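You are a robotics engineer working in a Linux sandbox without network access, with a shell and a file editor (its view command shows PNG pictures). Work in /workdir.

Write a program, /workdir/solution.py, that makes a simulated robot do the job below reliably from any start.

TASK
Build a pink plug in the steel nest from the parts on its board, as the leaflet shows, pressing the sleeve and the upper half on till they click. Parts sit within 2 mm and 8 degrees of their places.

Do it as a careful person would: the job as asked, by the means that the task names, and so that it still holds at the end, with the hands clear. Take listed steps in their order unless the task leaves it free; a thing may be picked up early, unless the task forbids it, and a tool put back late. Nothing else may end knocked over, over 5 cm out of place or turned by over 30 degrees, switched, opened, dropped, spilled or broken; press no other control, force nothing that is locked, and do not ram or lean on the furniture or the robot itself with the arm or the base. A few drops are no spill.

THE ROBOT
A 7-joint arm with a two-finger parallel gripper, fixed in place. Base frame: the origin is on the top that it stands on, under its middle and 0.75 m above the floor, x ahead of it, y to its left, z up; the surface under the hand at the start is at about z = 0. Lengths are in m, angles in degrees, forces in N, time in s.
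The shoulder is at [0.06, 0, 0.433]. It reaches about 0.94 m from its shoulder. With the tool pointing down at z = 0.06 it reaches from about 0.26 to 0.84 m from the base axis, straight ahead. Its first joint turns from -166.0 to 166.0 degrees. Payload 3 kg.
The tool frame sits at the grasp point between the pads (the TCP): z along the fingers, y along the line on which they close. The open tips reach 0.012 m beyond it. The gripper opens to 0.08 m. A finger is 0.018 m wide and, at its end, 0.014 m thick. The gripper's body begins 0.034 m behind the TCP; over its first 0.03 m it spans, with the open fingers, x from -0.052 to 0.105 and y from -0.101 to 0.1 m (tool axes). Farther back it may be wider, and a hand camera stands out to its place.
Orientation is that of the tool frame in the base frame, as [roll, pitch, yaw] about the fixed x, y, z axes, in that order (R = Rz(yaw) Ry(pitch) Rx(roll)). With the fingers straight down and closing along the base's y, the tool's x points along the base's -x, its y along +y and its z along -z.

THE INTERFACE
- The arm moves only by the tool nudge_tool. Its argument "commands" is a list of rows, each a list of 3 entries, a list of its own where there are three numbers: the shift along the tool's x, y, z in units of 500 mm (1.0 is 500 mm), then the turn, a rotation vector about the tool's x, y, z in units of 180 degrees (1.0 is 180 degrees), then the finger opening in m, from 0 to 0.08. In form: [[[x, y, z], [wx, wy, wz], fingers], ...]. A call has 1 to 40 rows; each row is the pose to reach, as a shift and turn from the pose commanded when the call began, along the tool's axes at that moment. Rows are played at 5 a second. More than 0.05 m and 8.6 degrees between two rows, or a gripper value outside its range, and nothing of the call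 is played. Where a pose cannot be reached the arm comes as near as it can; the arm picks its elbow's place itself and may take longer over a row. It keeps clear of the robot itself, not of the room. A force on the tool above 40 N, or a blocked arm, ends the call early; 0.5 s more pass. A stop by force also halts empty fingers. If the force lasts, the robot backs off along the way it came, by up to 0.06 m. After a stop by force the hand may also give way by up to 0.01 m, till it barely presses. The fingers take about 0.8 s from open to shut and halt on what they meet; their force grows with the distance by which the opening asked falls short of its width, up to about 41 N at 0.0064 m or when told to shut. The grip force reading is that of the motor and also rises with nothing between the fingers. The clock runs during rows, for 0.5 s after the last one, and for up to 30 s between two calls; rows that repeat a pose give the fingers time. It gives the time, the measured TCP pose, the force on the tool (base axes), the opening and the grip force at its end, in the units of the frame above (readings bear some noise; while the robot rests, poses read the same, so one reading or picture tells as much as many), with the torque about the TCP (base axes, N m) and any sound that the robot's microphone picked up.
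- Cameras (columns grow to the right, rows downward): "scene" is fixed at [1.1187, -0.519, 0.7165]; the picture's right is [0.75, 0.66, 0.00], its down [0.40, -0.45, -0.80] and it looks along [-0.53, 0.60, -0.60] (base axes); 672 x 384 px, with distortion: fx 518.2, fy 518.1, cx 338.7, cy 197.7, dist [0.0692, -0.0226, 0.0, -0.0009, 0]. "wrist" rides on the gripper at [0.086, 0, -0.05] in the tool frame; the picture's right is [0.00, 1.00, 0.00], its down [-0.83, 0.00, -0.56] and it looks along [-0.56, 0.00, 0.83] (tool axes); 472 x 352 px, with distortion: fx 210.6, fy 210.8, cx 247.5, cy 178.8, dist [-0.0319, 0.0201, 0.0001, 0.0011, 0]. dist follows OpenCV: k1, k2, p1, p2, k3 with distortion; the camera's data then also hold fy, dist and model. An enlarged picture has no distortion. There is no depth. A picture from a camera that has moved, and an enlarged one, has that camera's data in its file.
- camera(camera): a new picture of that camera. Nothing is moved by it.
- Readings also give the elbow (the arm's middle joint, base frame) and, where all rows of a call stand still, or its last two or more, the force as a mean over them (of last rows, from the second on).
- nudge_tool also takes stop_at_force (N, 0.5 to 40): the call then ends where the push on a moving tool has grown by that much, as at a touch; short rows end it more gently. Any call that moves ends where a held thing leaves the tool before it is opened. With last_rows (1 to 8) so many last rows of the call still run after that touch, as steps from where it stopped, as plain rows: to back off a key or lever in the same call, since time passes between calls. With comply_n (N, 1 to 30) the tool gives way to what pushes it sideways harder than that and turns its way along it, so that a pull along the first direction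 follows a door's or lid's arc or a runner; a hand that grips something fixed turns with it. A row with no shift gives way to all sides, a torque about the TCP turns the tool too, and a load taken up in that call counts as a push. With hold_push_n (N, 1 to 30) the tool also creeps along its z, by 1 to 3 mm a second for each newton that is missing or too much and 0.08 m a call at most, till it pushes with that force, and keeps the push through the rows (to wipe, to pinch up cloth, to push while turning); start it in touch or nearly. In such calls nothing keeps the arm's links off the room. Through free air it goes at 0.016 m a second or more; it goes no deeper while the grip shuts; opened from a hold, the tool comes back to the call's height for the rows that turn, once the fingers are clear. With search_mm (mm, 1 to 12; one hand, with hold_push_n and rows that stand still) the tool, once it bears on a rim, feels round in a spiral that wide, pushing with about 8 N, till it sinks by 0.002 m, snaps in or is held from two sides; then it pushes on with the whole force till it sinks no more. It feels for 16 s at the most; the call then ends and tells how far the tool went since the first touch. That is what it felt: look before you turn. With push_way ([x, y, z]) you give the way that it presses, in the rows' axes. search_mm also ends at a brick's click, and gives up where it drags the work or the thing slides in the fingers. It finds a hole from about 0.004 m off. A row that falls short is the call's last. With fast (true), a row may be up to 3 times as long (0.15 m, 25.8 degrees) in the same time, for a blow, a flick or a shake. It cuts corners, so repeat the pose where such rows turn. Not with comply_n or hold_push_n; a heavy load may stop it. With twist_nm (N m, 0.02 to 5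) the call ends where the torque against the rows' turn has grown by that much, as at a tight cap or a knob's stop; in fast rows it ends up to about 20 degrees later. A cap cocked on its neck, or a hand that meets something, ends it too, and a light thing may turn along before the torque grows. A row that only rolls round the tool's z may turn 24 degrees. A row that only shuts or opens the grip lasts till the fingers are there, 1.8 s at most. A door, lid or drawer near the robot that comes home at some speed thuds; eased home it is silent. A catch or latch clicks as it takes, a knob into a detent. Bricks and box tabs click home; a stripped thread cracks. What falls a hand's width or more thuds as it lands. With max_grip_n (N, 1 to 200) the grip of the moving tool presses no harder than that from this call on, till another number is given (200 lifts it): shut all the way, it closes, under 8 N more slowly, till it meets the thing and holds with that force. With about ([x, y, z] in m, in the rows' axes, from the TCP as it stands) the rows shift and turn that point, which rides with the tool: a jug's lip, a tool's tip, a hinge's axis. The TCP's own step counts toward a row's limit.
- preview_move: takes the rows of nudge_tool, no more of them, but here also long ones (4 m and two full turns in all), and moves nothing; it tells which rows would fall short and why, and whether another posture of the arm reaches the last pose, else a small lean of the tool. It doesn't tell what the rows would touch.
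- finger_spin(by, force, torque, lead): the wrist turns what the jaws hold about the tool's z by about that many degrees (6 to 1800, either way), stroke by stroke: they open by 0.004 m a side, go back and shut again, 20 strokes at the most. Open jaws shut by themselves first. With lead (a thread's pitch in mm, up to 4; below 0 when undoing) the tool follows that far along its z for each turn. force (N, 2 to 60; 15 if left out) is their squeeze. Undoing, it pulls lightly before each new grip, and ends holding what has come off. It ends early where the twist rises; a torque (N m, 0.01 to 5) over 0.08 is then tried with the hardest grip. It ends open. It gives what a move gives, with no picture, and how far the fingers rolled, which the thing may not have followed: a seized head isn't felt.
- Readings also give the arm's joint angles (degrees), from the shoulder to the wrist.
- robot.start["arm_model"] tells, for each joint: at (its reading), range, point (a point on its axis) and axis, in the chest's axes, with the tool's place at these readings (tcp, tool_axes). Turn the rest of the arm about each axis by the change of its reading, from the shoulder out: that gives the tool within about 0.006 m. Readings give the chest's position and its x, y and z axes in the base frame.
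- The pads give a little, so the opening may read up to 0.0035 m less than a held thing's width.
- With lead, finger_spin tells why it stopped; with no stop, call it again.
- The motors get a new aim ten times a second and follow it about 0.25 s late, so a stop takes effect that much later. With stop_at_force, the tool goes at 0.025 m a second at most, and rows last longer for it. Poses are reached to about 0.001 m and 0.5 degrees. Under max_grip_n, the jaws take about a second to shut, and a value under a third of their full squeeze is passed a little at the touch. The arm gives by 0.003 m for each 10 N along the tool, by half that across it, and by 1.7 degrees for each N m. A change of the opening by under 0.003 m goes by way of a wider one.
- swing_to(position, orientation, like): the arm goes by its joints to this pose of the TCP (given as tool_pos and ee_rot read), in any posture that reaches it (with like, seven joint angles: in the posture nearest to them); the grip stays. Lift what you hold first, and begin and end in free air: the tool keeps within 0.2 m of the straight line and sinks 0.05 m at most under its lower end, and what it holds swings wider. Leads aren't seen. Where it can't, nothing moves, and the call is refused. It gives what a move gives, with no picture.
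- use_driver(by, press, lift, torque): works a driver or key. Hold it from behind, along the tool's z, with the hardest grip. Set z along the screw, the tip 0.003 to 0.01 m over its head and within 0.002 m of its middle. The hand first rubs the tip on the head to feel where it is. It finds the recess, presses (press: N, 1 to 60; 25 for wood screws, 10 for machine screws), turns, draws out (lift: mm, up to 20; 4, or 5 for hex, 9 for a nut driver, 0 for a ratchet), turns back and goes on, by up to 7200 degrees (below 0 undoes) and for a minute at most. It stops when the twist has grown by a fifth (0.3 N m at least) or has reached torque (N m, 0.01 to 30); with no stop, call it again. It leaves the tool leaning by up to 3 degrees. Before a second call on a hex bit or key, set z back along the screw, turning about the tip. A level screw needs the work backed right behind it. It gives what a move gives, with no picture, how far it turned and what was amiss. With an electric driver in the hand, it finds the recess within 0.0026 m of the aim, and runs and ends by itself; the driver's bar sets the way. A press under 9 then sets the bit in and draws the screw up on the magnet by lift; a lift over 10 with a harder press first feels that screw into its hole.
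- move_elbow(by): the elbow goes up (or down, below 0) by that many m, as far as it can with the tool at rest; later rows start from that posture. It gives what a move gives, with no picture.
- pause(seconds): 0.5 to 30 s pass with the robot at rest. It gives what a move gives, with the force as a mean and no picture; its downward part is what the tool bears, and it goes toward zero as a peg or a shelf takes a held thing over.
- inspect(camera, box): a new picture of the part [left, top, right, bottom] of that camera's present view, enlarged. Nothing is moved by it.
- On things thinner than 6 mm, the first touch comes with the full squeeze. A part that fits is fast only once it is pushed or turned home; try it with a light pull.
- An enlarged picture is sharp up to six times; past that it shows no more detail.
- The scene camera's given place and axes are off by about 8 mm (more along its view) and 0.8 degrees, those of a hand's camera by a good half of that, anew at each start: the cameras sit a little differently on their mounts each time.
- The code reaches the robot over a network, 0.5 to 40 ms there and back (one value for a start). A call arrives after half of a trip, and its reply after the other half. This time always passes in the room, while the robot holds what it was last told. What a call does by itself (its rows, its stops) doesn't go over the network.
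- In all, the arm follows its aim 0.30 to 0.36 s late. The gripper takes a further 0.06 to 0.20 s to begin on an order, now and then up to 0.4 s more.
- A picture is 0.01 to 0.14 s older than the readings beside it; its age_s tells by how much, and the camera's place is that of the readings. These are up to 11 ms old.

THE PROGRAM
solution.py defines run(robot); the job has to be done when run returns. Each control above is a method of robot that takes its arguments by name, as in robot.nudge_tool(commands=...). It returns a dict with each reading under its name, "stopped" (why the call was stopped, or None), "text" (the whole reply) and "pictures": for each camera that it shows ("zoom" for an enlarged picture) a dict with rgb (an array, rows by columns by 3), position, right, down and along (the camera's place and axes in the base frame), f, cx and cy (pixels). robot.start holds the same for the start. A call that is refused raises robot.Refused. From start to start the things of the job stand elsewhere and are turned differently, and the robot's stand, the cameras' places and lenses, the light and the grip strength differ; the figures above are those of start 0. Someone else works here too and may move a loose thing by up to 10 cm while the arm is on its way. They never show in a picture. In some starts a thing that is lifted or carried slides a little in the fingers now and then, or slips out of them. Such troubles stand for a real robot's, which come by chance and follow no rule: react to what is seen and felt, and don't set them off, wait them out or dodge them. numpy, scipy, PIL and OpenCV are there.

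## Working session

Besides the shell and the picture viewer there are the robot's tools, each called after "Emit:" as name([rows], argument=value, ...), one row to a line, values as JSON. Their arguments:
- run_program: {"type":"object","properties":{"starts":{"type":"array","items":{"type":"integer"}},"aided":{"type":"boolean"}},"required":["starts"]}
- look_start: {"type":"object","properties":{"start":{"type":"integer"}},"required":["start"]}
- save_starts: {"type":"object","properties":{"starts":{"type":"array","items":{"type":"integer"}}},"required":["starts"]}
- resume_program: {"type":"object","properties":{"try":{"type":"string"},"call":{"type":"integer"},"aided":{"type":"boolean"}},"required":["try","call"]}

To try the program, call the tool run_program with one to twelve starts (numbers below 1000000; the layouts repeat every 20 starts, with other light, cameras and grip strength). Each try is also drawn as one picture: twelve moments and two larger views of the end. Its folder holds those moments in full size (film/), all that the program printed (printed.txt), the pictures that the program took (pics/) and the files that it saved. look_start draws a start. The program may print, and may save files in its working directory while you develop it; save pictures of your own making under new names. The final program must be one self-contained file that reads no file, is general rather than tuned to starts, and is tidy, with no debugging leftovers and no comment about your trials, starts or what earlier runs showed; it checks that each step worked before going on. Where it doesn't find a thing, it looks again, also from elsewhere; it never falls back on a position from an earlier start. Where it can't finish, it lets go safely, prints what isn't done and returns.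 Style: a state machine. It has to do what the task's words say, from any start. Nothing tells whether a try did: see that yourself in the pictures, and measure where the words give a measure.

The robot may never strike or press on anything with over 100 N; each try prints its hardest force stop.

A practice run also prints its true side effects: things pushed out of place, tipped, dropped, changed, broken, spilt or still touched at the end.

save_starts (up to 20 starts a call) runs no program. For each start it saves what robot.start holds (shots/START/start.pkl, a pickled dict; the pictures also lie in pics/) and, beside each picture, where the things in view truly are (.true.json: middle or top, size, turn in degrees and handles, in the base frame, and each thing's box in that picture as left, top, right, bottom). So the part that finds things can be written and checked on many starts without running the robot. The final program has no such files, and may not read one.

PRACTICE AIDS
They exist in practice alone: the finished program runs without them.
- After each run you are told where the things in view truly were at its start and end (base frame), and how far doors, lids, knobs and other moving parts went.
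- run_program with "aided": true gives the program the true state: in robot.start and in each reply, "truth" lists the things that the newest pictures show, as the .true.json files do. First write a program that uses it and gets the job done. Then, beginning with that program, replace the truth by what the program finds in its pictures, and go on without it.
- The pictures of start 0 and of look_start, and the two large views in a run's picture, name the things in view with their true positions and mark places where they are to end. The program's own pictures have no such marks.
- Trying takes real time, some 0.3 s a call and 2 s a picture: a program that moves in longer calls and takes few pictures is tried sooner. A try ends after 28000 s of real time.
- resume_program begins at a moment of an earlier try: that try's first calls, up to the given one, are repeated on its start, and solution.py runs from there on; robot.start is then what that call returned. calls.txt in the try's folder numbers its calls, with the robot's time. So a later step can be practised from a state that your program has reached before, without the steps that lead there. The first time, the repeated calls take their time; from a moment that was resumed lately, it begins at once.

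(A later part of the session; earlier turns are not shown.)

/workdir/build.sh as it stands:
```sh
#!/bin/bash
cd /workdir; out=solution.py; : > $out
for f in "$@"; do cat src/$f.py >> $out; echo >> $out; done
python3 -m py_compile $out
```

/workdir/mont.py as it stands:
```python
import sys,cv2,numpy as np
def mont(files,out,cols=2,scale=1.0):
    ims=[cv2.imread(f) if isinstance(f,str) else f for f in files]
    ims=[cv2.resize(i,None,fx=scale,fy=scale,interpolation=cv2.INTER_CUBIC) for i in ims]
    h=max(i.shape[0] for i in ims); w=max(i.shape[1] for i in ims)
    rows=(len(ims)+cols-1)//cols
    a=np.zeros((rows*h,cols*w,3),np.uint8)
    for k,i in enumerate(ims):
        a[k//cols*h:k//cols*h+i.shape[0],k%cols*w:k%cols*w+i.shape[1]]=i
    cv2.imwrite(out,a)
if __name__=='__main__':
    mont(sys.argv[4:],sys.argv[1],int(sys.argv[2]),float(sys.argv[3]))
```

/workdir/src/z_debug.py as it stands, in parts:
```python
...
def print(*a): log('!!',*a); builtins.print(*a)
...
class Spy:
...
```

```bash
cd /workdir && cat src/z_debug.py src/x_slip.py src/x_stuck.py summ.py; ls runs | tail -20
```

```text
# ---- development harness (not part of the final program)
import pickle, builtins, time, traceback
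LOG=open('log.txt','w')
def log(*a): builtins.print(*a,file=LOG,flush=True)
def print(*a): log('!!',*a); builtins.print(*a)
np.set_printoptions(suppress=True,linewidth=200)
def show(T): return np.round(np.r_[T[:3,3],rotvec_of(T)],2)
NAMES=('lower plug half','terminal pin','cord sleeve','upper plug half','steel plug nest','plug work board')
NAME={id(LOWER):'low',id(UPPER):'up',id(PIN):'pin',id(SLEEVE):'slv',id(NEST):'nest'}
class Spy:
    def __init__(s,r): s.r=r; s.start=r.start; s.Refused=r.Refused; s.n=0; s.known={}; s.t=0; s.last=r.start
    def __getattr__(s,name):
        def f(**k):
            rep=getattr(s.r,name)(**k); s.n+=1; s.t=rep.get('t',s.t); s.truth=rep.get('truth',getattr(s,'truth',None))
            if name=='nudge_tool':
                s.last=rep
                if rep.get('stopped') or rep.get('heard') or np.linalg.norm(rep['ft_force'])>2.6:
                    log('      call',s.n,s.t,'F',rep.get('mean force',rep['ft_force']),'z',rep['tool_pos'][2],'gap',rep['finger_gap'],rep.get('heard'),(rep.get('stopped') or '')[:60])
                for a,b in rep.items():
                    if 'out of reach' in a: log('      SHORT call',s.n,str(b)[:120],rep['tool_pos'],rep['joint angles'])
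            if name=='preview_move' and rep.get('would fall short'): log('      preview',str(rep['would fall short'])[:110])
            return rep
        return f
N=[0]
def overlay(name,s,mount,scale=1.5):
    v=s.view
    im=cv2.resize((v.rgb[:,:,::-1]*255).astype(np.uint8),None,fx=scale,fy=scale,interpolation=cv2.INTER_CUBIC)
    s.select(mount)
    if len(s.point)>=5:
        uv=v.pixels(move(s.frame(mount)@s.guess.T,s.point)); off,w,_,_=s.measure(mount,0.15)
        for p,k in zip(uv,w): cv2.circle(im,tuple(((p+0.5)*scale*16-8).astype(int)),14,(0,255,0) if k>0.15 else (255,0,0),-1,cv2.LINE_AA,4)
    N[0]+=1; cv2.putText(im,f'{N[0]} {name}',(5,25),0,0.8,(0,0,255),2); cv2.imwrite(f'o{N[0]:03d}_{name}.jpg',im); return N[0]
JOB=[None]
def wrap(cls,name,after=None,before=None):
    f=getattr(cls,name)
    def g(s,*a,**k):
        if before: before(s,*a,**k)
        r=f(s,*a,**k)
        if after: after(s,r,*a,**k)
        return r
    setattr(cls,name,g)
def after_see(j,r,view,shape,T,*a,**k):
    n=overlay(NAME[id(shape)],Sighting(view,shape,Guess(r[0]),hiders=j.hiders(view,shape,T)),j.arm.M)
    log('    see',n,NAME[id(shape)],show(inv(j.nest)@r[0]),round(r[1],2))
def after_held(j,r,view):
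    s=Sighting(view,j.part.shape,Guess(j.part.held),True,j.arm.fingers(view)); n=overlay('held',s,j.arm.M)
    log('    held',n,show(inv(j._h)@j.part.held),round(s.support(j.arm.M),2),'bite',round(bite_of(j.part.held,j.part.hold),2),'gap',round(j.arm.gap,1),
        'vs seat',show(inv(j.seat_seen)@view.tool(j.arm.M)@j.part.held) if j.state=='align' else '')
wrap(Job,'see',after_see)
wrap(Job,'see_nest',lambda j,r,T:log('    nest?',show(T),show(r[0]),round(r[1],2)))
wrap(Job,'see_held',after_held,lambda j,v:setattr(j,'_h',j.part.held.copy()))
wrap(Job,'choose_grasp',lambda j,g:log('    grasp',round(g.cost,1),'axis',np.round(g.hold.axis,1),g.hold.width,'direct',g.direct,'open',g.opening,show(inv(j.nest)@g.tool@FLIP)))
wrap(Job,'let_go',None,lambda j:log('    let go at',show(inv(j.nest)@j.arm.T@j.part.held),'vs seat',None if j.seat_seen is None else show(inv(j.seat_seen)@j.arm.T@j.part.held),j.arm.force,j.arm.clicked))
wrap(Arm,'settle',lambda a,r,T,sl:log('    settle',a.robot.n-a._n,(inv(T)@a.T)[:3,3].round(2)),lambda a,*x:setattr(a,'_n',a.robot.n))
wrap(Job,'calibrate',lambda j,r:log('    mount',show(j.arm.M),'nest',show(j.nest)))
def after_examine(j,r,spot):
    log('    examine',move(inv(j.nest),spot).round(),'->',show(inv(j.nest)@r.T),'tilt',round(tilt_of(r.T@inv(j.part.home))),round(r.score),round(r.support,2))
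wrap(Job,'examine',after_examine)
def before_state(name):
    def f(j):
        j.state=name; JOB[0]=j
        log(f'{name} [{j.part.name}] call {j.robot.n} t {j.robot.t} cpu {time.process_time():.0f}')
    return f
for _n in 'survey calibrate approach search review grasp carry set_down align insert push_home check recover give_up leave'.split():
    wrap(Job,_n,None,before_state(_n))
_run=run
EXTRA=[]
def run(robot):
    _run(Spy(robot))
    for f in EXTRA: f(JOB[0])
wrap(Arm,'feel_round',lambda a,r:log('    searched',show(inv(JOB[0].seat_seen)@a.T@JOB[0].part.held),a.force,a.clicked,a.robot.last['stopped']),lambda a:log('    before',show(inv(JOB[0].seat_seen)@a.T@JOB[0].part.held),a.force))
wrap(Job,'follow_lower',lambda j,r:log('    follow',show(inv(j.nest)@j.lower.T)))
RNG=[None]; DONE=set(); P_DROP=0.6; LEANS=[0,0,25,40]
_carry=Job.carry
def carry(j):
    a,part=j.arm,j.part
    if RNG[0] is None: RNG[0]=np.random.default_rng(int(j.robot.start['pictures']['scene']['rgb'].sum())%100000)
    rng=RNG[0]
    if part.name not in DONE:
        DONE.add(part.name)
        if rng.random()<P_DROP:
            tool=j.over(j.seat()@inv(part.held)); start=a.aim
            s=rng.uniform(0,0.3) if rng.random()<0.4 else rng.uniform(0.3,1.0)
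            lean=rng.choice(LEANS) if part.shape is PIN else 0
            T=j.over(pose((tool-start)[:3,3]*s*(1,1,0)+np.r_[rng.normal(0,5,2),0])@start@pose(rotvec=(0,lean,0)))
            if not j.relief(1).allows(T) or not a.reaches(T): T=start
            a.go(T); a.grip(part.hold.width+10); a.go(raised(a.aim,10)); a.grip(0)
            log('DROP',part.name,round(s,2),lean,(inv(j.nest)@a.T)[:3,3].round())
    return _carry(j)
Job.carry=carry
MODE='search'
def run(robot):
    r=Spy(robot)
    robot.start['pictures']=r.camera(camera='wrist')['pictures']
    a=Arm(r); a.opening=0.0
    T0=a.T
    def say(n): print(n,(a.T-T0)[:3,3].round(2),a.force,a.clicked,a.gap,r.last['text'][-330:] if MODE=='search' else '')
    if MODE=='search':
        a.play([a.aim]*3,give=0,hold_push_n=8,search_mm=3); say('search')
    else:
        for rad in (0.8,1.6,2.2):
            a.play([pose(rad*min(1,k/4,(24-k)/4)*np.r_[np.cos(k*np.pi/6),np.sin(k*np.pi/6),0])@a.aim for k in range(1,25)],give=4,hold_push_n=4); say(rad)
            if a.clicked: break
import sys,re,glob
for d in sorted(glob.glob(f'runs/{sys.argv[1]}_start*'),key=lambda d:int(d.split('start')[1])):
    L=open(d+'/log.txt').read().split('\n')
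    slides=[]
    for l in L:
        m=re.match(r'\s+held \d+ \[([^\]]*)\]',l)
        if m:
            v=[float(x) for x in m[1].split()]
            if max(map(abs,v[:3]))>1.5 or max(map(abs,v[3:]))>4: slides.append([round(x) for x in v])
    sup={}
    for l in L:
        m=re.match(r'\s+(see \d+ (\w+) \[[^\]]*\]|held \d+ \[[^\]]*\]) ([\d.]+)',l)
        if m: k=m[2] or 'held'; sup[k]=min(sup.get(k,1),float(m[3]))
    st=[l.split()[0] for l in L if re.match(r'[a-z_]+ \[',l)]
    print(d.split('start')[1],'|',[l for l in L if re.match(r'[a-z_]+ \[',l)][-1],'| short',sum('SHORT' in l for l in L),'snap',sum(' snap' in l for l in L),'pop',sum(' pop' in l for l in L),'search',st.count('search'),'set_down',st.count('set_down'),sup,'slides',slides)
033_start48
033_start51
033_start52
033_start68
033_start87
034_start87
035_start87
036_start87
037_start132
038_start2
038_start3
038_start51
039_start112
039_start51
039_start62
039_start68
039_start70
039_start71
039_start87
039_start91
```

```bash
cd /workdir && grep -v preview runs/039_start71/log.txt | cut -c1-190 | head -190
```

```text
survey [lower half] call 0 t 0 cpu 1
    nest? [ 262. -236.    9.    0.    0.  -45.] [ 261.88 -238.71   10.95    0.01    0.03  -45.32] 0.73
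    nest? [ 261.88 -238.71   10.95    0.01    0.03  -45.32] [ 260.83 -235.49   12.67   -0.01    0.01  -45.43] 0.78
calibrate [lower half] call 9 t 6.1 cpu 1
!! lower half, calibrate: the nest is not where it was seen
recover [lower half] call 16 t 12.8 cpu 1
survey [lower half] call 18 t 15.7 cpu 1
    nest? [ 262. -236.    9.    0.    0.  -45.] [ 254.08 -250.27   15.65    0.01    0.07  -43.25] 0.66
    nest? [ 254.08 -250.27   15.65    0.01    0.07  -43.25] [ 254.55 -245.61   17.39   -0.07    0.04  -44.49] 0.69
calibrate [lower half] call 27 t 24.1 cpu 2
    mount [ 1.46  2.57 14.91 -0.11  0.43  0.36] nest [ 269.86 -240.26    8.71   -0.02   -0.19  -45.53]
approach [lower half] call 36 t 37.4 cpu 3
    grasp 6.4 axis [0. 1. 0.] 42.7 direct True open 52.7 [-112.66  -26.4    27.     15.97   -0.    179.29]
      SHORT call 51 row 8 (row 8: joint 7 at its end (1 is at the shoulder); short by 0.005 m and 4.0 degrees) [0.2314, -0.2047, 0.0779] [-11.9, 28.5, -18.9, 157.3, 95.2, 12.3, -209.9]
      SHORT call 52 row 7 (row 7: joint 2, 7 at its end (1 is at the shoulder); short by 0.003 m and 2.0 degrees) [0.2023, -0.19, 0.0706] [-60.4, 27.7, 14.9, 169.2, 33.3, -10.1, -188.8]
    see 1 low [-114.47  -27.71   10.88   -0.16   -0.03   -0.14] 0.8
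grasp [lower half] call 54 t 47.8 cpu 3
    grasp 6.4 axis [0. 1. 0.] 42.7 direct True open 52.7 [-112.13  -27.66   27.88   15.96    0.23  179.13]
    see 2 low [-114.3   -27.75   10.89   -0.39   -0.01    0.04] 0.83
    settle 1 [0.12 0.15 0.18]
carry [lower half] call 77 t 61.8 cpu 3
    held 3 [ 0.08  0.1   0.53 -0.34  0.11  0.56] 0.78 bite -0.4 gap 42.5 vs seat 
    see 4 nest [-0.08  0.04  0.33 -0.08  0.11  0.51] 0.86
align [lower half] call 81 t 64.3 cpu 4
    held 5 [-0.01  0.02 -0.   -0.02 -0.05 -0.09] 0.76 bite -0.4 gap 42.5 vs seat [ 0.06  0.04 16.17 -0.01  0.13 -0.2 ]
    see 6 nest [ 0.1  -0.09  0.3  -0.08  0.11  0.44] 0.8
insert [lower half] call 83 t 65.8 cpu 4
      call 84 68.9 F [0.8, 0.1, 0.1] z 0.0582 gap 0.0425 None stopped in row 12: the force on the tool changed by as much 
      call 85 70.2 F [-0.49, 1.14, 3.03] z 0.0582 gap 0.0425 None 
    let go at [ 0.32 -1.41 33.24 -0.16  0.25  0.3 ] vs seat [ 0.15  0.15 11.18 -0.08  0.14 -0.13] [-0.49  1.14  3.03] False
      call 86 71.9 F [-0.42, 0.23, 3.9] z 0.0582 gap 0.0485 None 
check [lower half] call 88 t 74.6 cpu 4
    see 7 nest [-0.41  0.03  0.19 -0.24  0.11 -0.12] 0.84
    see 8 low [-0.32 -1.33 22.28 -0.43  0.11 -0.49] 0.74
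    see 9 nest [-0.29 -0.01  0.3  -0.31  0.06 -0.02] 0.86
    see 10 low [-0.58 -1.32 22.06 -0.31  0.06 -0.67] 0.73
    follow [-0.31 -1.43 21.75  0.    0.   -0.65]
approach [first pin] call 90 t 74.6 cpu 5
    grasp 1.9 axis [0. 1. 0.] 29.0 direct True open 39.0 [ 94.13 -34.7   26.61  -0.    -9.82  -0.  ]
    see 11 pin [ 95.8  -34.07   9.97   0.01  -0.    -0.11] 0.92
grasp [first pin] call 94 t 82.1 cpu 5
    grasp 0.2 axis [0. 1. 0.] 29.0 direct True open 39.0 [ 95.8  -33.88  26.74   0.01  -0.    -0.11]
      SHORT call 96 row 2 (row 2: the arm can't take that pose from this posture; short by 0.001 m and 2.0 degrees) [0.3112, -0.3324, 0.0644] [-66.3, 39.6, 24.4, 136.7, 83.6, -15.1, -87.2]
      SHORT call 97 row 1 (row 1: the arm can't take that pose from this posture; short by 0.001 m and 8.0 degrees) [0.3108, -0.3324, 0.0642] [-66.1, 39.6, 24.2, 136.7, 83.8, -15.1, -87.3]
      SHORT call 98 row 1 (row 1: the arm can't take that pose from this posture; short by 0.002 m and 7.0 degrees) [0.3108, -0.3324, 0.0641] [-65.9, 39.6, 24.0, 136.6, 84.1, -14.9, -87.5]
    see 12 pin [ 95.76 -34.32   9.91   0.02  -0.01  -0.12] 0.93
    settle 1 [ 0.08 -0.55 -0.01]
carry [first pin] call 107 t 98.7 cpu 5
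    held 13 [ 0.24 -0.19  0.09  0.37 -0.4   0.41] 0.94 bite 1.39 gap 28.1 vs seat 
    see 14 low [-0.48 -1.69 22.01  0.   -0.03 -0.98] 0.81
align [first pin] call 111 t 100.9 cpu 5
    held 15 [ 0.02  0.   -0.    0.08 -0.02  0.08] 0.89 bite 1.37 gap 28.1 vs seat [0.18 0.19 5.24 0.04 0.07 0.28]
    see 16 low [-0.39 -1.71 22.06  0.   -0.03 -0.99] 0.73
insert [first pin] call 113 t 102.8 cpu 6
      call 114 105.6 F [0.8, -0.1, 0.6] z 0.051 gap 0.0281 None stopped in row 10: the force on the tool changed by as much 
      call 115 106.8 F [-0.16, 0.27, 3.07] z 0.0509 gap 0.0283 None 
    let go at [ 6.53 20.44 25.52 -0.04 -0.03 -0.62] vs seat [ 0.21  0.06  1.36 -0.04  0.    0.37] [-0.16  0.27  3.07] False
      call 116 108.5 F [-0.32, -0.58, 3.5] z 0.0508 gap 0.0354 None 
check [first pin] call 118 t 111.3 cpu 6
    see 17 low [-0.18 -1.54 21.91 -0.06 -0.13 -0.64] 0.75
    see 18 pin [ 6.63 21.09 24.02  0.05  0.56 -1.24] 0.93
    see 19 nest [-0.38  0.09  0.05  0.4   0.01 -0.  ] 0.92
    see 20 low [-0.14 -1.56 21.79  0.4   0.01 -0.36] 0.79
    follow [ 0.24 -1.5  21.75 -0.    0.   -0.36]
approach [second pin] call 120 t 111.3 cpu 6
    grasp 1.9 axis [0. 1. 0.] 29.0 direct True open 39.0 [138.   -34.7   26.77  -0.    -0.    -0.  ]
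    see 21 pin [138.02 -33.8   10.04   0.01  -0.    -0.01] 0.92
grasp [second pin] call 123 t 114.2 cpu 6
    grasp 1.9 axis [0. 1. 0.] 29.0 direct True open 39.0 [138.02 -33.61  26.81   0.01  -0.    -0.01]
    see 22 pin [137.54 -33.79  10.06   0.03  -0.01  -0.18] 0.93
    settle 1 [0.54 0.15 0.02]
carry [second pin] call 133 t 127.7 cpu 6
    held 23 [ 0.   -0.09 -0.24  1.   -0.96 -0.08] 0.85 bite 0.81 gap 28.4 vs seat 
    see 24 low [ 0.1  -1.75 21.91 -0.04 -0.01 -0.62] 0.82
align [second pin] call 137 t 130.3 cpu 7
    held 25 [-0.01 -0.    0.01  0.15  0.04  0.07] 0.91 bite 0.78 gap 28.4 vs seat [ 0.07 -0.    5.8   0.19  0.01 -0.07]
    see 26 low [-0.01 -1.77 21.89 -0.04 -0.01 -0.68] 0.77
insert [second pin] call 139 t 132.2 cpu 7
      call 140 134.7 F [-0.9, 0.2, 1.4] z 0.0527 gap 0.0284 None stopped in row 9: the force on the tool changed by as much a
      call 141 136.0 F [0.15, -0.08, 2.66] z 0.0525 gap 0.0284 None 
    let go at [-5.66 20.34 26.88  0.17 -0.03 -0.69] vs seat [ 0.42 -0.16  2.91  0.21 -0.02 -0.01] [ 0.15 -0.08  2.66] False
check [second pin] call 144 t 140.9 cpu 7
    see 27 low [-0.34 -1.83 21.78 -0.02 -0.   -0.75] 0.77
    see 28 pin [-6.34 20.37 23.93  0.    0.6  -3.11] 0.92
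    see 29 nest [-0.49 -0.04 -0.04  0.38  0.05 -0.  ] 0.92
    see 30 low [-0.26 -1.91 21.7   0.38  0.06 -0.37] 0.79
    follow [ 0.22 -1.72 21.75 -0.    0.   -0.37]
approach [sleeve] call 146 t 140.9 cpu 8
    grasp 0.3 axis [0. 1. 0.] 23.0 direct True open 33.0 [115.   34.2  28.8  -0.   -0.   -0. ]
    see 31 slv [114.35  35.44  14.94   0.01   0.    -0.34] 0.96
grasp [sleeve] call 149 t 143.8 cpu 8
    grasp 0.3 axis [0. 1. 0.] 23.0 direct True open 33.0 [114.35  35.44  28.99   0.01   0.    -0.34]
    see 32 slv [114.31  35.3   15.18   0.03   0.01  -0.32] 0.95
    settle 1 [-0.17  0.21 -0.11]
carry [sleeve] call 159 t 157.3 cpu 8
    held 33 [-0.57 -0.14  0.12  0.67  0.02 -0.17] 0.95 bite -1.87 gap 22.4 vs seat 
    see 34 low [ 0.42 -1.69 22.2   0.01 -0.05 -0.77] 0.76
align [sleeve] call 163 t 159.7 cpu 8
    held 35 [-0.07  0.02  0.02  0.23  0.15  0.24] 0.95 bite -1.89 gap 22.4 vs seat [-0.37  0.38  6.72  0.27  0.04  0.12]
    see 36 low [ 0.08 -1.5  22.2   0.01 -0.05 -0.7 ] 0.79
insert [sleeve] call 165 t 161.4 cpu 8
      call 166 164.9 F [0.6, -0.3, 1.0] z 0.0533 gap 0.0224 snap stopped in row 14: the force on the tool changed by as much 
    let go at [ -0.38 -30.95  30.77   0.32  -0.03  -0.54] vs seat [-0.09 -0.66  0.65  0.31  0.02  0.16] [ 0.6 -0.3  1. ] True
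check [sleeve] call 169 t 169.8 cpu 8
    see 37 low [ 0.98 -1.37 21.87 -0.02 -0.11 -0.18] 0.81
    see 38 slv [  0.86 -30.56  29.91   0.09   0.44  -0.75] 0.89
    see 39 nest [-0.06 -0.25  0.6   0.12  0.01  0.02] 0.88
    see 40 low [ 0.37 -1.37 22.35  0.12  0.01 -0.02] 0.81
    follow [ 0.43 -1.07 21.75 -0.    0.   -0.04]
approach [upper half] call 171 t 169.8 cpu 9
    grasp 4.1 axis [1. 0. 0.] 27.3 direct True open 37.3 [-115.     45.76   23.17  -15.74   15.74   89.  ]
    see 41 up [-115.53   36.63   19.01   -0.15 -179.98   -0.12] 0.87
grasp [upper half] call 181 t 175.0 cpu 9
    grasp 5.1 axis [0. 1. 0.] 42.7 direct True open 52.7 [-113.19   36.62   28.09    0.08   10.18   -0.09]
    see 42 up [-115.37   37.     18.67   -0.08 -179.82   -0.28] 0.84
    settle 1 [-0.14 -0.45 -0.24]
carry [upper half] call 204 t 191.8 cpu 9
    held 43 [ 0.35 -0.22 -0.52 -0.05  0.59 -0.03] 0.84 bite -0.84 gap 42.4 vs seat 
    see 44 nest [ 0.13 -0.7  -0.39 -0.02  0.01 -0.15] 0.83
align [upper half] call 208 t 194.5 cpu 10
    held 45 [ 0.23  0.07 -0.21  0.24  0.23  0.17] 0.83 bite -0.6 gap 42.4 vs seat [ 0.61 -0.46 -8.06  0.33  0.07  0.23]
    see 46 nest [ 0.3  -0.61 -0.36 -0.02  0.01  0.04] 0.78
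    settle 10 [ 0.53 -0.16 -0.44]
    held 47 [ 0.1   0.03 -0.11 -0.29  0.12 -0.31] 0.77 bite -0.6 gap 42.4 vs seat [ 0.3  -0.15 -8.43 -0.12  0.35 -0.41]
    see 48 nest [ 0.39 -0.46 -0.3  -0.02  0.01  0.02] 0.78
    settle 4 [ 0.16 -0.02 -0.43]
    held 49 [ 0.01  0.01 -0.   -0.15  0.03 -0.1 ] 0.83 bite -0.65 gap 42.4 vs seat [ 0.25  0.04 -8.63  0.09  0.02 -0.04]
    see 50 nest [ 0.28 -0.45 -0.33 -0.02  0.01  0.01] 0.8
insert [upper half] call 226 t 217.0 cpu 11
      call 227 219.2 F [-0.3, 0.7, 0.8] z 0.0605 gap 0.0424 None stopped in row 7: the force on the tool changed by as much a
      call 228 220.5 F [-0.24, 0.26, 3.31] z 0.0604 gap 0.0424 None 
    before [ 0.01  0.08 -6.1   0.23  0.04 -0.06] [-0.24  0.26  3.31]
      call 229 232.5 F [0.14, -0.7, 7.72] z 0.0582 gap 0.0424 pop stopped in row 3: it sank and bears again, or is held from t
    searched [ 4.12  0.91 -3.88 -0.66 -0.45 -0.72] [ 0.14 -0.7   7.72] False stopped in row 3: it sank and bears again, or is held from two sides; the commanded pose is now the measured one
!! upper half, insert: it does not go in
recover [upper half] call 229 t 232.5 cpu 11
carry [upper half] call 231 t 235.2 cpu 11
    held 51 [-0.11 -0.02 -0.37  0.    1.64  0.63] 0.84 bite -0.32 gap 42.4 vs seat 
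    see 52 nest [-1.21 -0.26 -0.33 -0.03 -0.01 -0.17] 0.81
align [upper half] call 235 t 237.0 cpu 11
    held 53 [ 0.05 -0.01 -0.04  0.11  0.03  0.01] 0.81 bite -0.25 gap 42.4 vs seat [ 0.02  0.08 -8.69  0.16 -0.16  0.15]
    see 54 nest [-1.09  0.02 -0.28 -0.03 -0.01  0.03] 0.73
insert [upper half] call 237 t 238.5 cpu 12
      call 238 241.3 F [0.5, 0.6, 0.2] z 0.059 gap 0.0424 None stopped in row 10: the force on the tool changed by as much 
      call 239 242.6 F [-0.49, 0.57, 2.92] z 0.0589 gap 0.0424 None 
    before [ 0.03 -0.13 -4.88  0.12 -0.18  0.23] [-0.49  0.57  2.92]
      call 240 253.8 F [0.1, -0.1, 7.8] z 0.0576 gap 0.0428 None stopped in row 3: it sank and bears again, or is held from t
    searched [ 2.24  0.17 -3.59  0.12 -0.08 -0.37] [ 0.1 -0.1  7.8] False stopped in row 3: it sank and bears again, or is held from two sides; the commanded pose is now the measured one
!! upper half, insert: it does not go in
recover [upper half] call 240 t 253.8 cpu 12
set_down [upper half] call 242 t 256.5 cpu 12
      call 249 264.6 F [-0.3, 0.1, 0.1] z 0.026 gap 0.0428 None stopped in row 15: the force on the tool changed by as much 
    let go at [ 72.13  -0.26   9.05   0.28 179.62   0.22] vs seat [-72.79   0.79  28.27  -0.18  -0.37   0.17] [-0.3  0.1  0.1] False
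search [upper half] call 252 t 268.8 cpu 13
    see 55 nest [-2.1   1.85 -0.33 -0.1   0.05 -0.31] 0.8
    examine [74.  1.  6.] -> [  72.85    0.3     8.38    0.38 -179.17   -1.08] tilt 1 1197 0.89
review [upper half] call 267 t 280.5 cpu 24
    see 56 nest [-2.04  1.05  0.15  0.06 -0.08 -0.27] 0.84
    see 57 low [-1.34 -1.03 21.87  0.11 -0.41 -0.1 ] 0.72
    see 58 low [-2.19 -0.59 21.76  0.07 -0.3  -0.45] 0.68
    see 59 pin [ 3.7  21.41 23.92  0.11  0.49 -0.31] 0.94
    see 60 low [-1.5  -1.12 21.95  0.03 -0.29 -0.12] 0.72
    see 61 pin [-9.05 21.58 23.99 -0.05 -0.72 -0.11] 0.62
    see 62 low [-0.77 -0.82 21.82  0.07 -0.38 -0.48] 0.8
    see 63 slv [ -0.17 -27.69  29.7    0.    -0.51  -9.25] 0.39
    see 64 low [ 0.04  0.46 21.84  0.13 -0.4  -0.52] 0.74
    see 65 slv [  0.15 -25.18  29.74   0.1    0.12   8.71] 0.42
    see 66 low [-1.38 -1.05 21.78  0.04 -0.34 -0.26] 0.73
    see 67 slv [ -3.71 -30.05  29.66   0.07   1.01   0.39] 0.38
!! sleeve, review: it is no longer in its place
recover [sleeve] call 285 t 302.3 cpu 25
approach [sleeve] call 287 t 305.5 cpu 25
search [sleeve] call 287 t 305.5 cpu 25
    see 68 nest [-2.31  2.15  0.16  0.03  0.07 -0.22] 0.85
    examine [ -7. -65.   6.] -> [  -4.93  -66.32    5.52  -80.26    1.79 -161.03] tilt 53 385 0.84
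review [sleeve] call 302 t 315.8 cpu 28
    see 69 nest [-2.02  1.14  0.1   0.04 -0.06 -0.3 ] 0.87
    see 70 low [-1.33 -0.91 21.84 -0.05 -0.36 -0.56] 0.72
    see 71 low [-2.06 -0.94 22.04 -0.09 -0.29 -0.55] 0.72
    see 72 pin [ 3.94 21.08 24.14 -0.02  0.77 -0.57] 0.93
    see 73 low [-1.54 -1.11 21.98 -0.08 -0.28 -0.45] 0.7
    see 74 pin [-8.94 21.54 24.   -0.15 -1.22 -0.37] 0.59
grasp [sleeve] call 311 t 323.3 cpu 29
    grasp 24.3 axis [0.9 0.  0.5] 9.8 direct False open 19.8 [ -6.   -66.47  16.09  -4.7   -6.3   89.36]
    see 75 slv [ -4.65 -67.24   5.57 -55.94  -0.18 170.75] 0.91
carry [sleeve] call 320 t 341.0 cpu 29
    held 76 [-0.18 -0.48  0.03  0.69 10.08 -1.32] 0.81 bite 0.67 gap 8.5 vs seat 
set_down [sleeve] call 321 t 341.0 cpu 29
    let go at [ -0.32 -52.38  13.43  -8.02   7.64  89.77] vs seat [  -0.35  -51.34   23.9  -122.22 -122.16  -10.88] [-0.2  -0.2   0.24] False
search [sleeve] call 442 t 371.0 cpu 42
```

View /workdir/runs/039_start71/film.png

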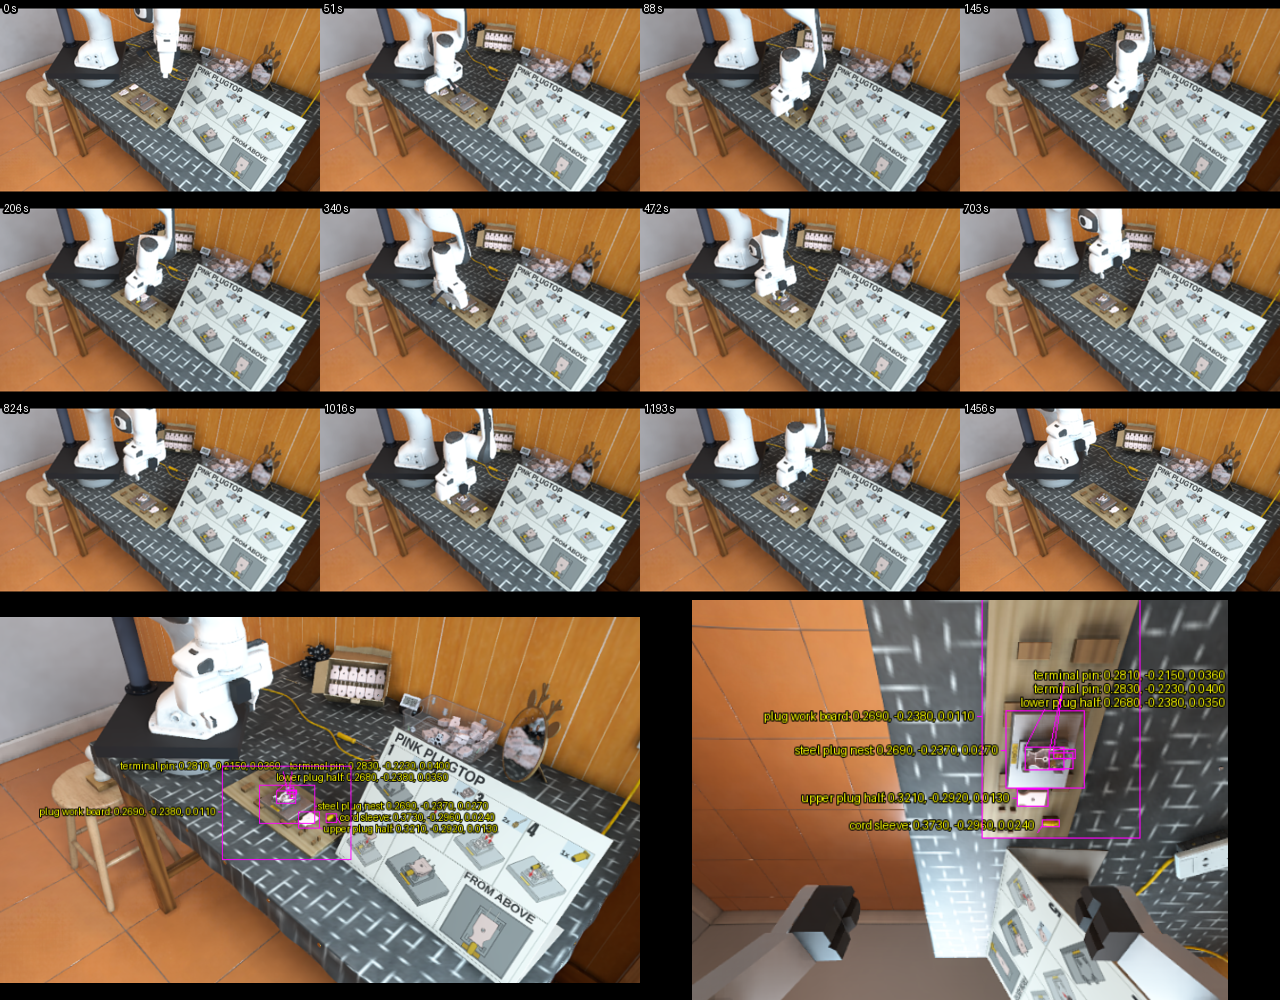

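```bash
cd /workdir && ls runs/039_start71 | head -80 | tr '\n' ' '; python3 mont.py /tmp/m.png 2 0.9 runs/039_start71/o038_* runs/039_start71/o049_* runs/039_start71/o050_* runs/039_start71/o053_*; sed -n 222,232p runs/039_start71/calls.txt | cut -c1-250
```

```text
calls.txt film film.png log.txt o001_low.jpg o002_low.jpg o003_held.jpg o004_nest.jpg o005_held.jpg o006_nest.jpg o007_nest.jpg o008_low.jpg o009_nest.jpg o010_low.jpg o011_pin.jpg o012_pin.jpg o013_held.jpg o014_low.jpg o015_held.jpg o016_low.jpg o017_low.jpg o018_pin.jpg o019_nest.jpg o020_low.jpg o021_pin.jpg o022_pin.jpg o023_held.jpg o024_low.jpg o025_held.jpg o026_low.jpg o027_low.jpg o028_pin.jpg o029_nest.jpg o030_low.jpg o031_slv.jpg o032_slv.jpg o033_held.jpg o034_low.jpg o035_held.jpg o036_low.jpg o037_low.jpg o038_slv.jpg o039_nest.jpg o040_low.jpg o041_up.jpg o042_up.jpg o043_held.jpg o044_nest.jpg o045_held.jpg o046_nest.jpg o047_held.jpg o048_nest.jpg o049_held.jpg o050_nest.jpg o051_held.jpg o052_nest.jpg o053_held.jpg o054_nest.jpg o055_nest.jpg o056_nest.jpg o057_low.jpg o058_low.jpg o059_pin.jpg o060_low.jpg o061_pin.jpg o062_low.jpg o063_slv.jpg o064_low.jpg o065_slv.jpg o066_low.jpg o067_slv.jpg o068_nest.jpg o069_nest.jpg o070_low.jpg o071_low.jpg o072_pin.jpg o073_low.jpg o074_pin.jpg o075_slv.jpg o076_held.jpg 222 212.6 s nudge_tool
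223 214.1 s nudge_tool
224 215.6 s nudge_tool
225 217.0 s nudge_tool
226 217.1 s inspect
227 219.2 s nudge_tool
228 220.5 s nudge_tool
229 232.5 s nudge_tool
230 233.9 s nudge_tool
231 235.2 s nudge_tool
232 235.2 s inspect
```

View /tmp/m.png

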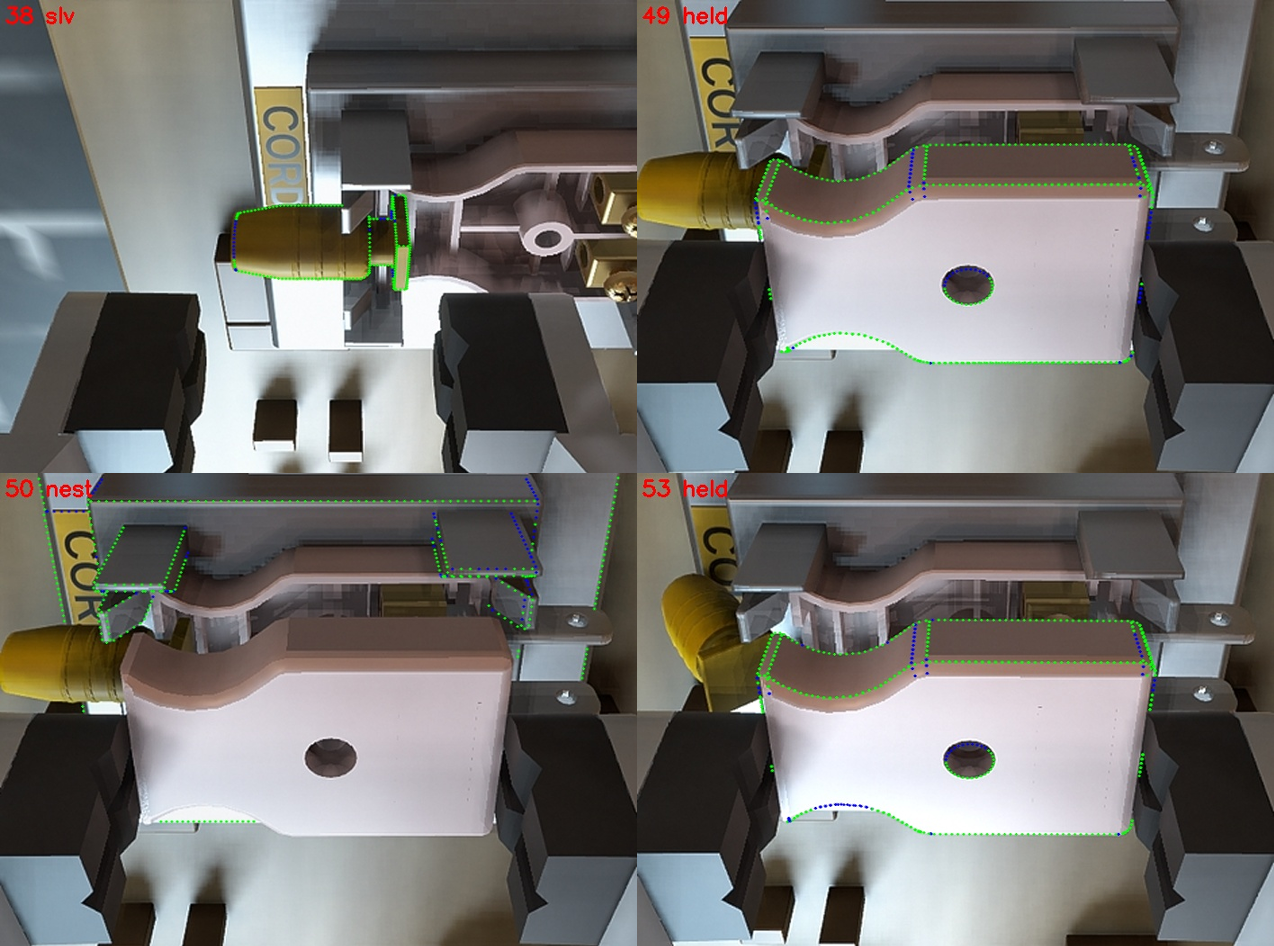

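```bash
cd /workdir && cat > src/x_look.py <<'EOF'
def run(robot):
    r=Spy(robot)
    for n,(cam,box) in enumerate((('wrist',[160,130,330,260]),('wrist',[160,150,250,220]),('wrist',[240,150,330,220]),('scene',[250,150,362,214]))):
        rep=r.inspect(camera=cam,box=box)
        cv2.imwrite(f'z{n}.png',rep['pictures']['zoom']['rgb'][:,:,::-1])
    print(rep.get('truth'))
EOF
./build.sh a_geom b_models c_fit d_arm e_plan f_job z_debug x_look
```

```text
(no output)
```

Emit:
resume_program(try="039_start71", call=228, aided=true)

```text
start 71: the program ran to its end; ended at 214 s after 4 calls; force stops 0; side effects: none; picture: runs/040_start71/film.png
truly, at the start (base frame, m): lower plug half middle [0.169, -0.178, 0.023], turned -45.0 degrees; terminal pin middle [0.312, -0.333, 0.024], turned -45.0 degrees; terminal pin middle [0.342, -0.362, 0.024], turned -45.0 degrees; cord sleeve middle [0.375, -0.297, 0.024], turned -45.0 degrees; upper plug half middle [0.215, -0.132, 0.023], turned -45.0 degrees; steel plug nest middle [0.269, -0.24, 0.027], turned -45.0 degrees; plug work board middle [0.269, -0.24, 0.011], turned -45.0 degrees; plug leaflet middle [0.592, -0.486, 0.133], turned -49.0 degrees; stripped lead end middle [0.467, -0.033, 0.003], turned -30.0 degrees; socket box middle [0.631, -0.135, 0.019], turned -16.0 degrees; plug pin middle [0.509, -0.034, 0.002], turned -167.0 degrees; plug pin middle [0.505, -0.015, 0.002], turned 36.0 degrees; plug cover middle [0.596, -0.031, 0.004], turned 105.0 degrees
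truly, at the end (base frame, m): terminal pin middle [0.312, -0.333, 0.024], turned -45.0 degrees; terminal pin middle [0.342, -0.362, 0.024], turned -45.0 degrees; cord sleeve middle [0.375, -0.297, 0.024], turned -45.0 degrees; upper plug half middle [0.215, -0.132, 0.023], turned -45.0 degrees; steel plug nest middle [0.269, -0.24, 0.027], turned -45.0 degrees; plug work board middle [0.269, -0.24, 0.011], turned -45.0 degrees; plug leaflet middle [0.592, -0.486, 0.133], turned -49.0 degrees
[{'name': 'lower plug half', 'centre': [0.169, -0.178, 0.023], 'size': [0.028, 0.043, 0.008], 'yaw': -45.0, 'tilt': 0, 'foot_top_z': [0.019, 0.027]}, {'name': 'terminal pin', 'centre': [0.312, -0.333, 0.024], 'size': [0.006, 0.029, 0.01], 'yaw': -45.0, 'tilt': 0, 'foot_top_z': [0.019, 0.029]}, {'name': 'terminal pin', 'centre': [0.342, -0.362, 0.024], 'size': [0.006, 0.029, 0.01], 'yaw': -45.0, 'tilt': 0, 'foot_top_z': [0.019, 0.029]}, {'name': 'cord sleeve', 'centre': [0.375, -0.297, 0.024], 'size': [0.01, 0.023, 0.01], 'yaw': -45.0, 'tilt': 0, 'foot_top_z': [0.019, 0.029]}, {'name': 'upper plug half', 'centre': [0.215, -0.132, 0.023], 'size': [0.028, 0.043, 0.008], 'yaw': -45.0, 'tilt': 0, 'foot_top_z': [0.019, 0.027]}, {'name': 'steel plug nest', 'centre': [0.269, -0.24, 0.027], 'size': [0.104, 0.084, 0.036], 'yaw': -45.0, 'tilt': 0, 'foot_top_z': [0.009, 0.044]}, {'name': 'plug work board', 'centre': [0.269, -0.24, 0.011], 'size': [0.32, 0.15, 0.022], 'yaw': -45.0, 'tilt': 0, 'foot_top_z': [0.0, 0.022]}, {'name': 'plug leaflet', 'centre': [0.592, -0.486, 0.133], 'size': [0.42, 0.193, 0.265], 'yaw': -49.0, 'tilt': 0, 'foot_top_z': [0.0, 0.265]}]
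```

View /workdir/runs/040_start71/film.png

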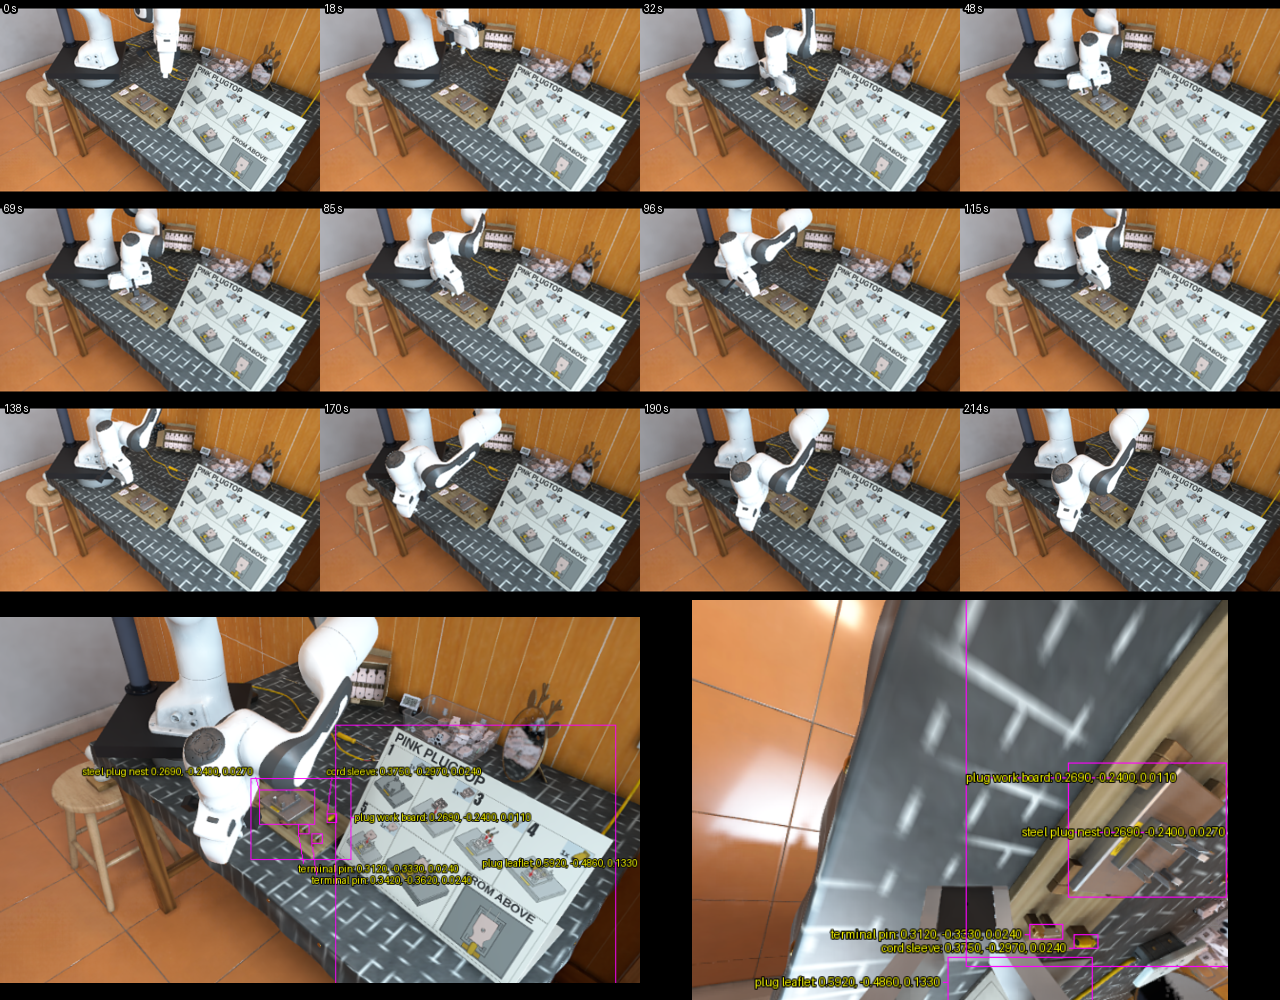

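```bash
cd /workdir && ls runs/040_start71; head -60 runs/040_start71/calls.txt | tr '\n' ';'; echo; head -60 runs/039_start71/calls.txt | tr '\n' ';'
```

```text
calls.txt
film
film.png
log.txt
pics
printed.txt
solution.py
z0.png
z1.png
z2.png
z3.png
1 1.5 s nudge_tool;2 3.8 s nudge_tool;3 3.8 s camera;4 4.1 s inspect;5 4.2 s inspect;6 4.3 s preview_move;7 6.1 s nudge_tool;8 6.2 s inspect;9 6.3 s inspect;10 9.0 s nudge_tool;11 9.1 s inspect;12 9.2 s inspect;13 9.3 s preview_move;14 12.8 s nudge_tool;15 12.8 s inspect;16 12.9 s preview_move;17 14.4 s nudge_tool;18 15.7 s nudge_tool;19 18.3 s nudge_tool;20 21.8 s nudge_tool;21 21.8 s camera;22 22.1 s inspect;23 22.2 s inspect;24 22.2 s preview_move;25 24.1 s nudge_tool;26 24.1 s inspect;27 24.3 s inspect;28 27.8 s nudge_tool;29 27.8 s inspect;30 27.9 s inspect;31 28.1 s preview_move;32 31.5 s nudge_tool;33 31.6 s inspect;34 31.7 s preview_move;35 37.4 s nudge_tool;36 37.4 s inspect;37 37.6 s preview_move;38 37.7 s preview_move;39 37.7 s preview_move;40 37.7 s preview_move;41 37.7 s preview_move;42 37.8 s preview_move;43 37.8 s preview_move;44 37.8 s preview_move;45 37.8 s preview_move;46 37.9 s preview_move;47 37.9 s preview_move;48 37.9 s preview_move;49 38.0 s preview_move;50 38.0 s preview_move;51 41.3 s nudge_tool;52 42.1 s nudge_tool;53 43.0 s nudge_tool;54 43.0 s inspect;55 43.4 s preview_move;56 43.4 s preview_move;57 43.4 s preview_move;58 43.4 s preview_move;59 43.5 s preview_move;60 43.5 s preview_move;
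1 1.5 s nudge_tool;2 3.8 s nudge_tool;3 3.8 s camera;4 4.1 s inspect;5 4.2 s inspect;6 4.3 s preview_move;7 6.1 s nudge_tool;8 6.2 s inspect;9 6.3 s inspect;10 9.0 s nudge_tool;11 9.1 s inspect;12 9.2 s inspect;13 9.3 s preview_move;14 12.8 s nudge_tool;15 12.8 s inspect;16 13.0 s preview_move;17 14.4 s nudge_tool;18 15.7 s nudge_tool;19 18.3 s nudge_tool;20 21.8 s nudge_tool;21 21.8 s camera;22 22.1 s inspect;23 22.2 s inspect;24 22.3 s preview_move;25 24.1 s nudge_tool;26 24.2 s inspect;27 24.3 s inspect;28 27.8 s nudge_tool;29 27.9 s inspect;30 28.0 s inspect;31 28.1 s preview_move;32 31.6 s nudge_tool;33 31.6 s inspect;34 31.8 s preview_move;35 37.4 s nudge_tool;36 37.5 s inspect;37 37.7 s preview_move;38 37.7 s preview_move;39 37.8 s preview_move;40 37.8 s preview_move;41 37.8 s preview_move;42 37.8 s preview_move;43 37.9 s preview_move;44 37.9 s preview_move;45 37.9 s preview_move;46 38.0 s preview_move;47 38.0 s preview_move;48 38.0 s preview_move;49 38.0 s preview_move;50 38.1 s preview_move;51 40.8 s nudge_tool;52 45.1 s nudge_tool;53 47.8 s nudge_tool;54 47.8 s inspect;55 48.1 s preview_move;56 48.2 s preview_move;57 48.2 s preview_move;58 48.2 s preview_move;59 48.3 s preview_move;60 48.3 s preview_move;
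```

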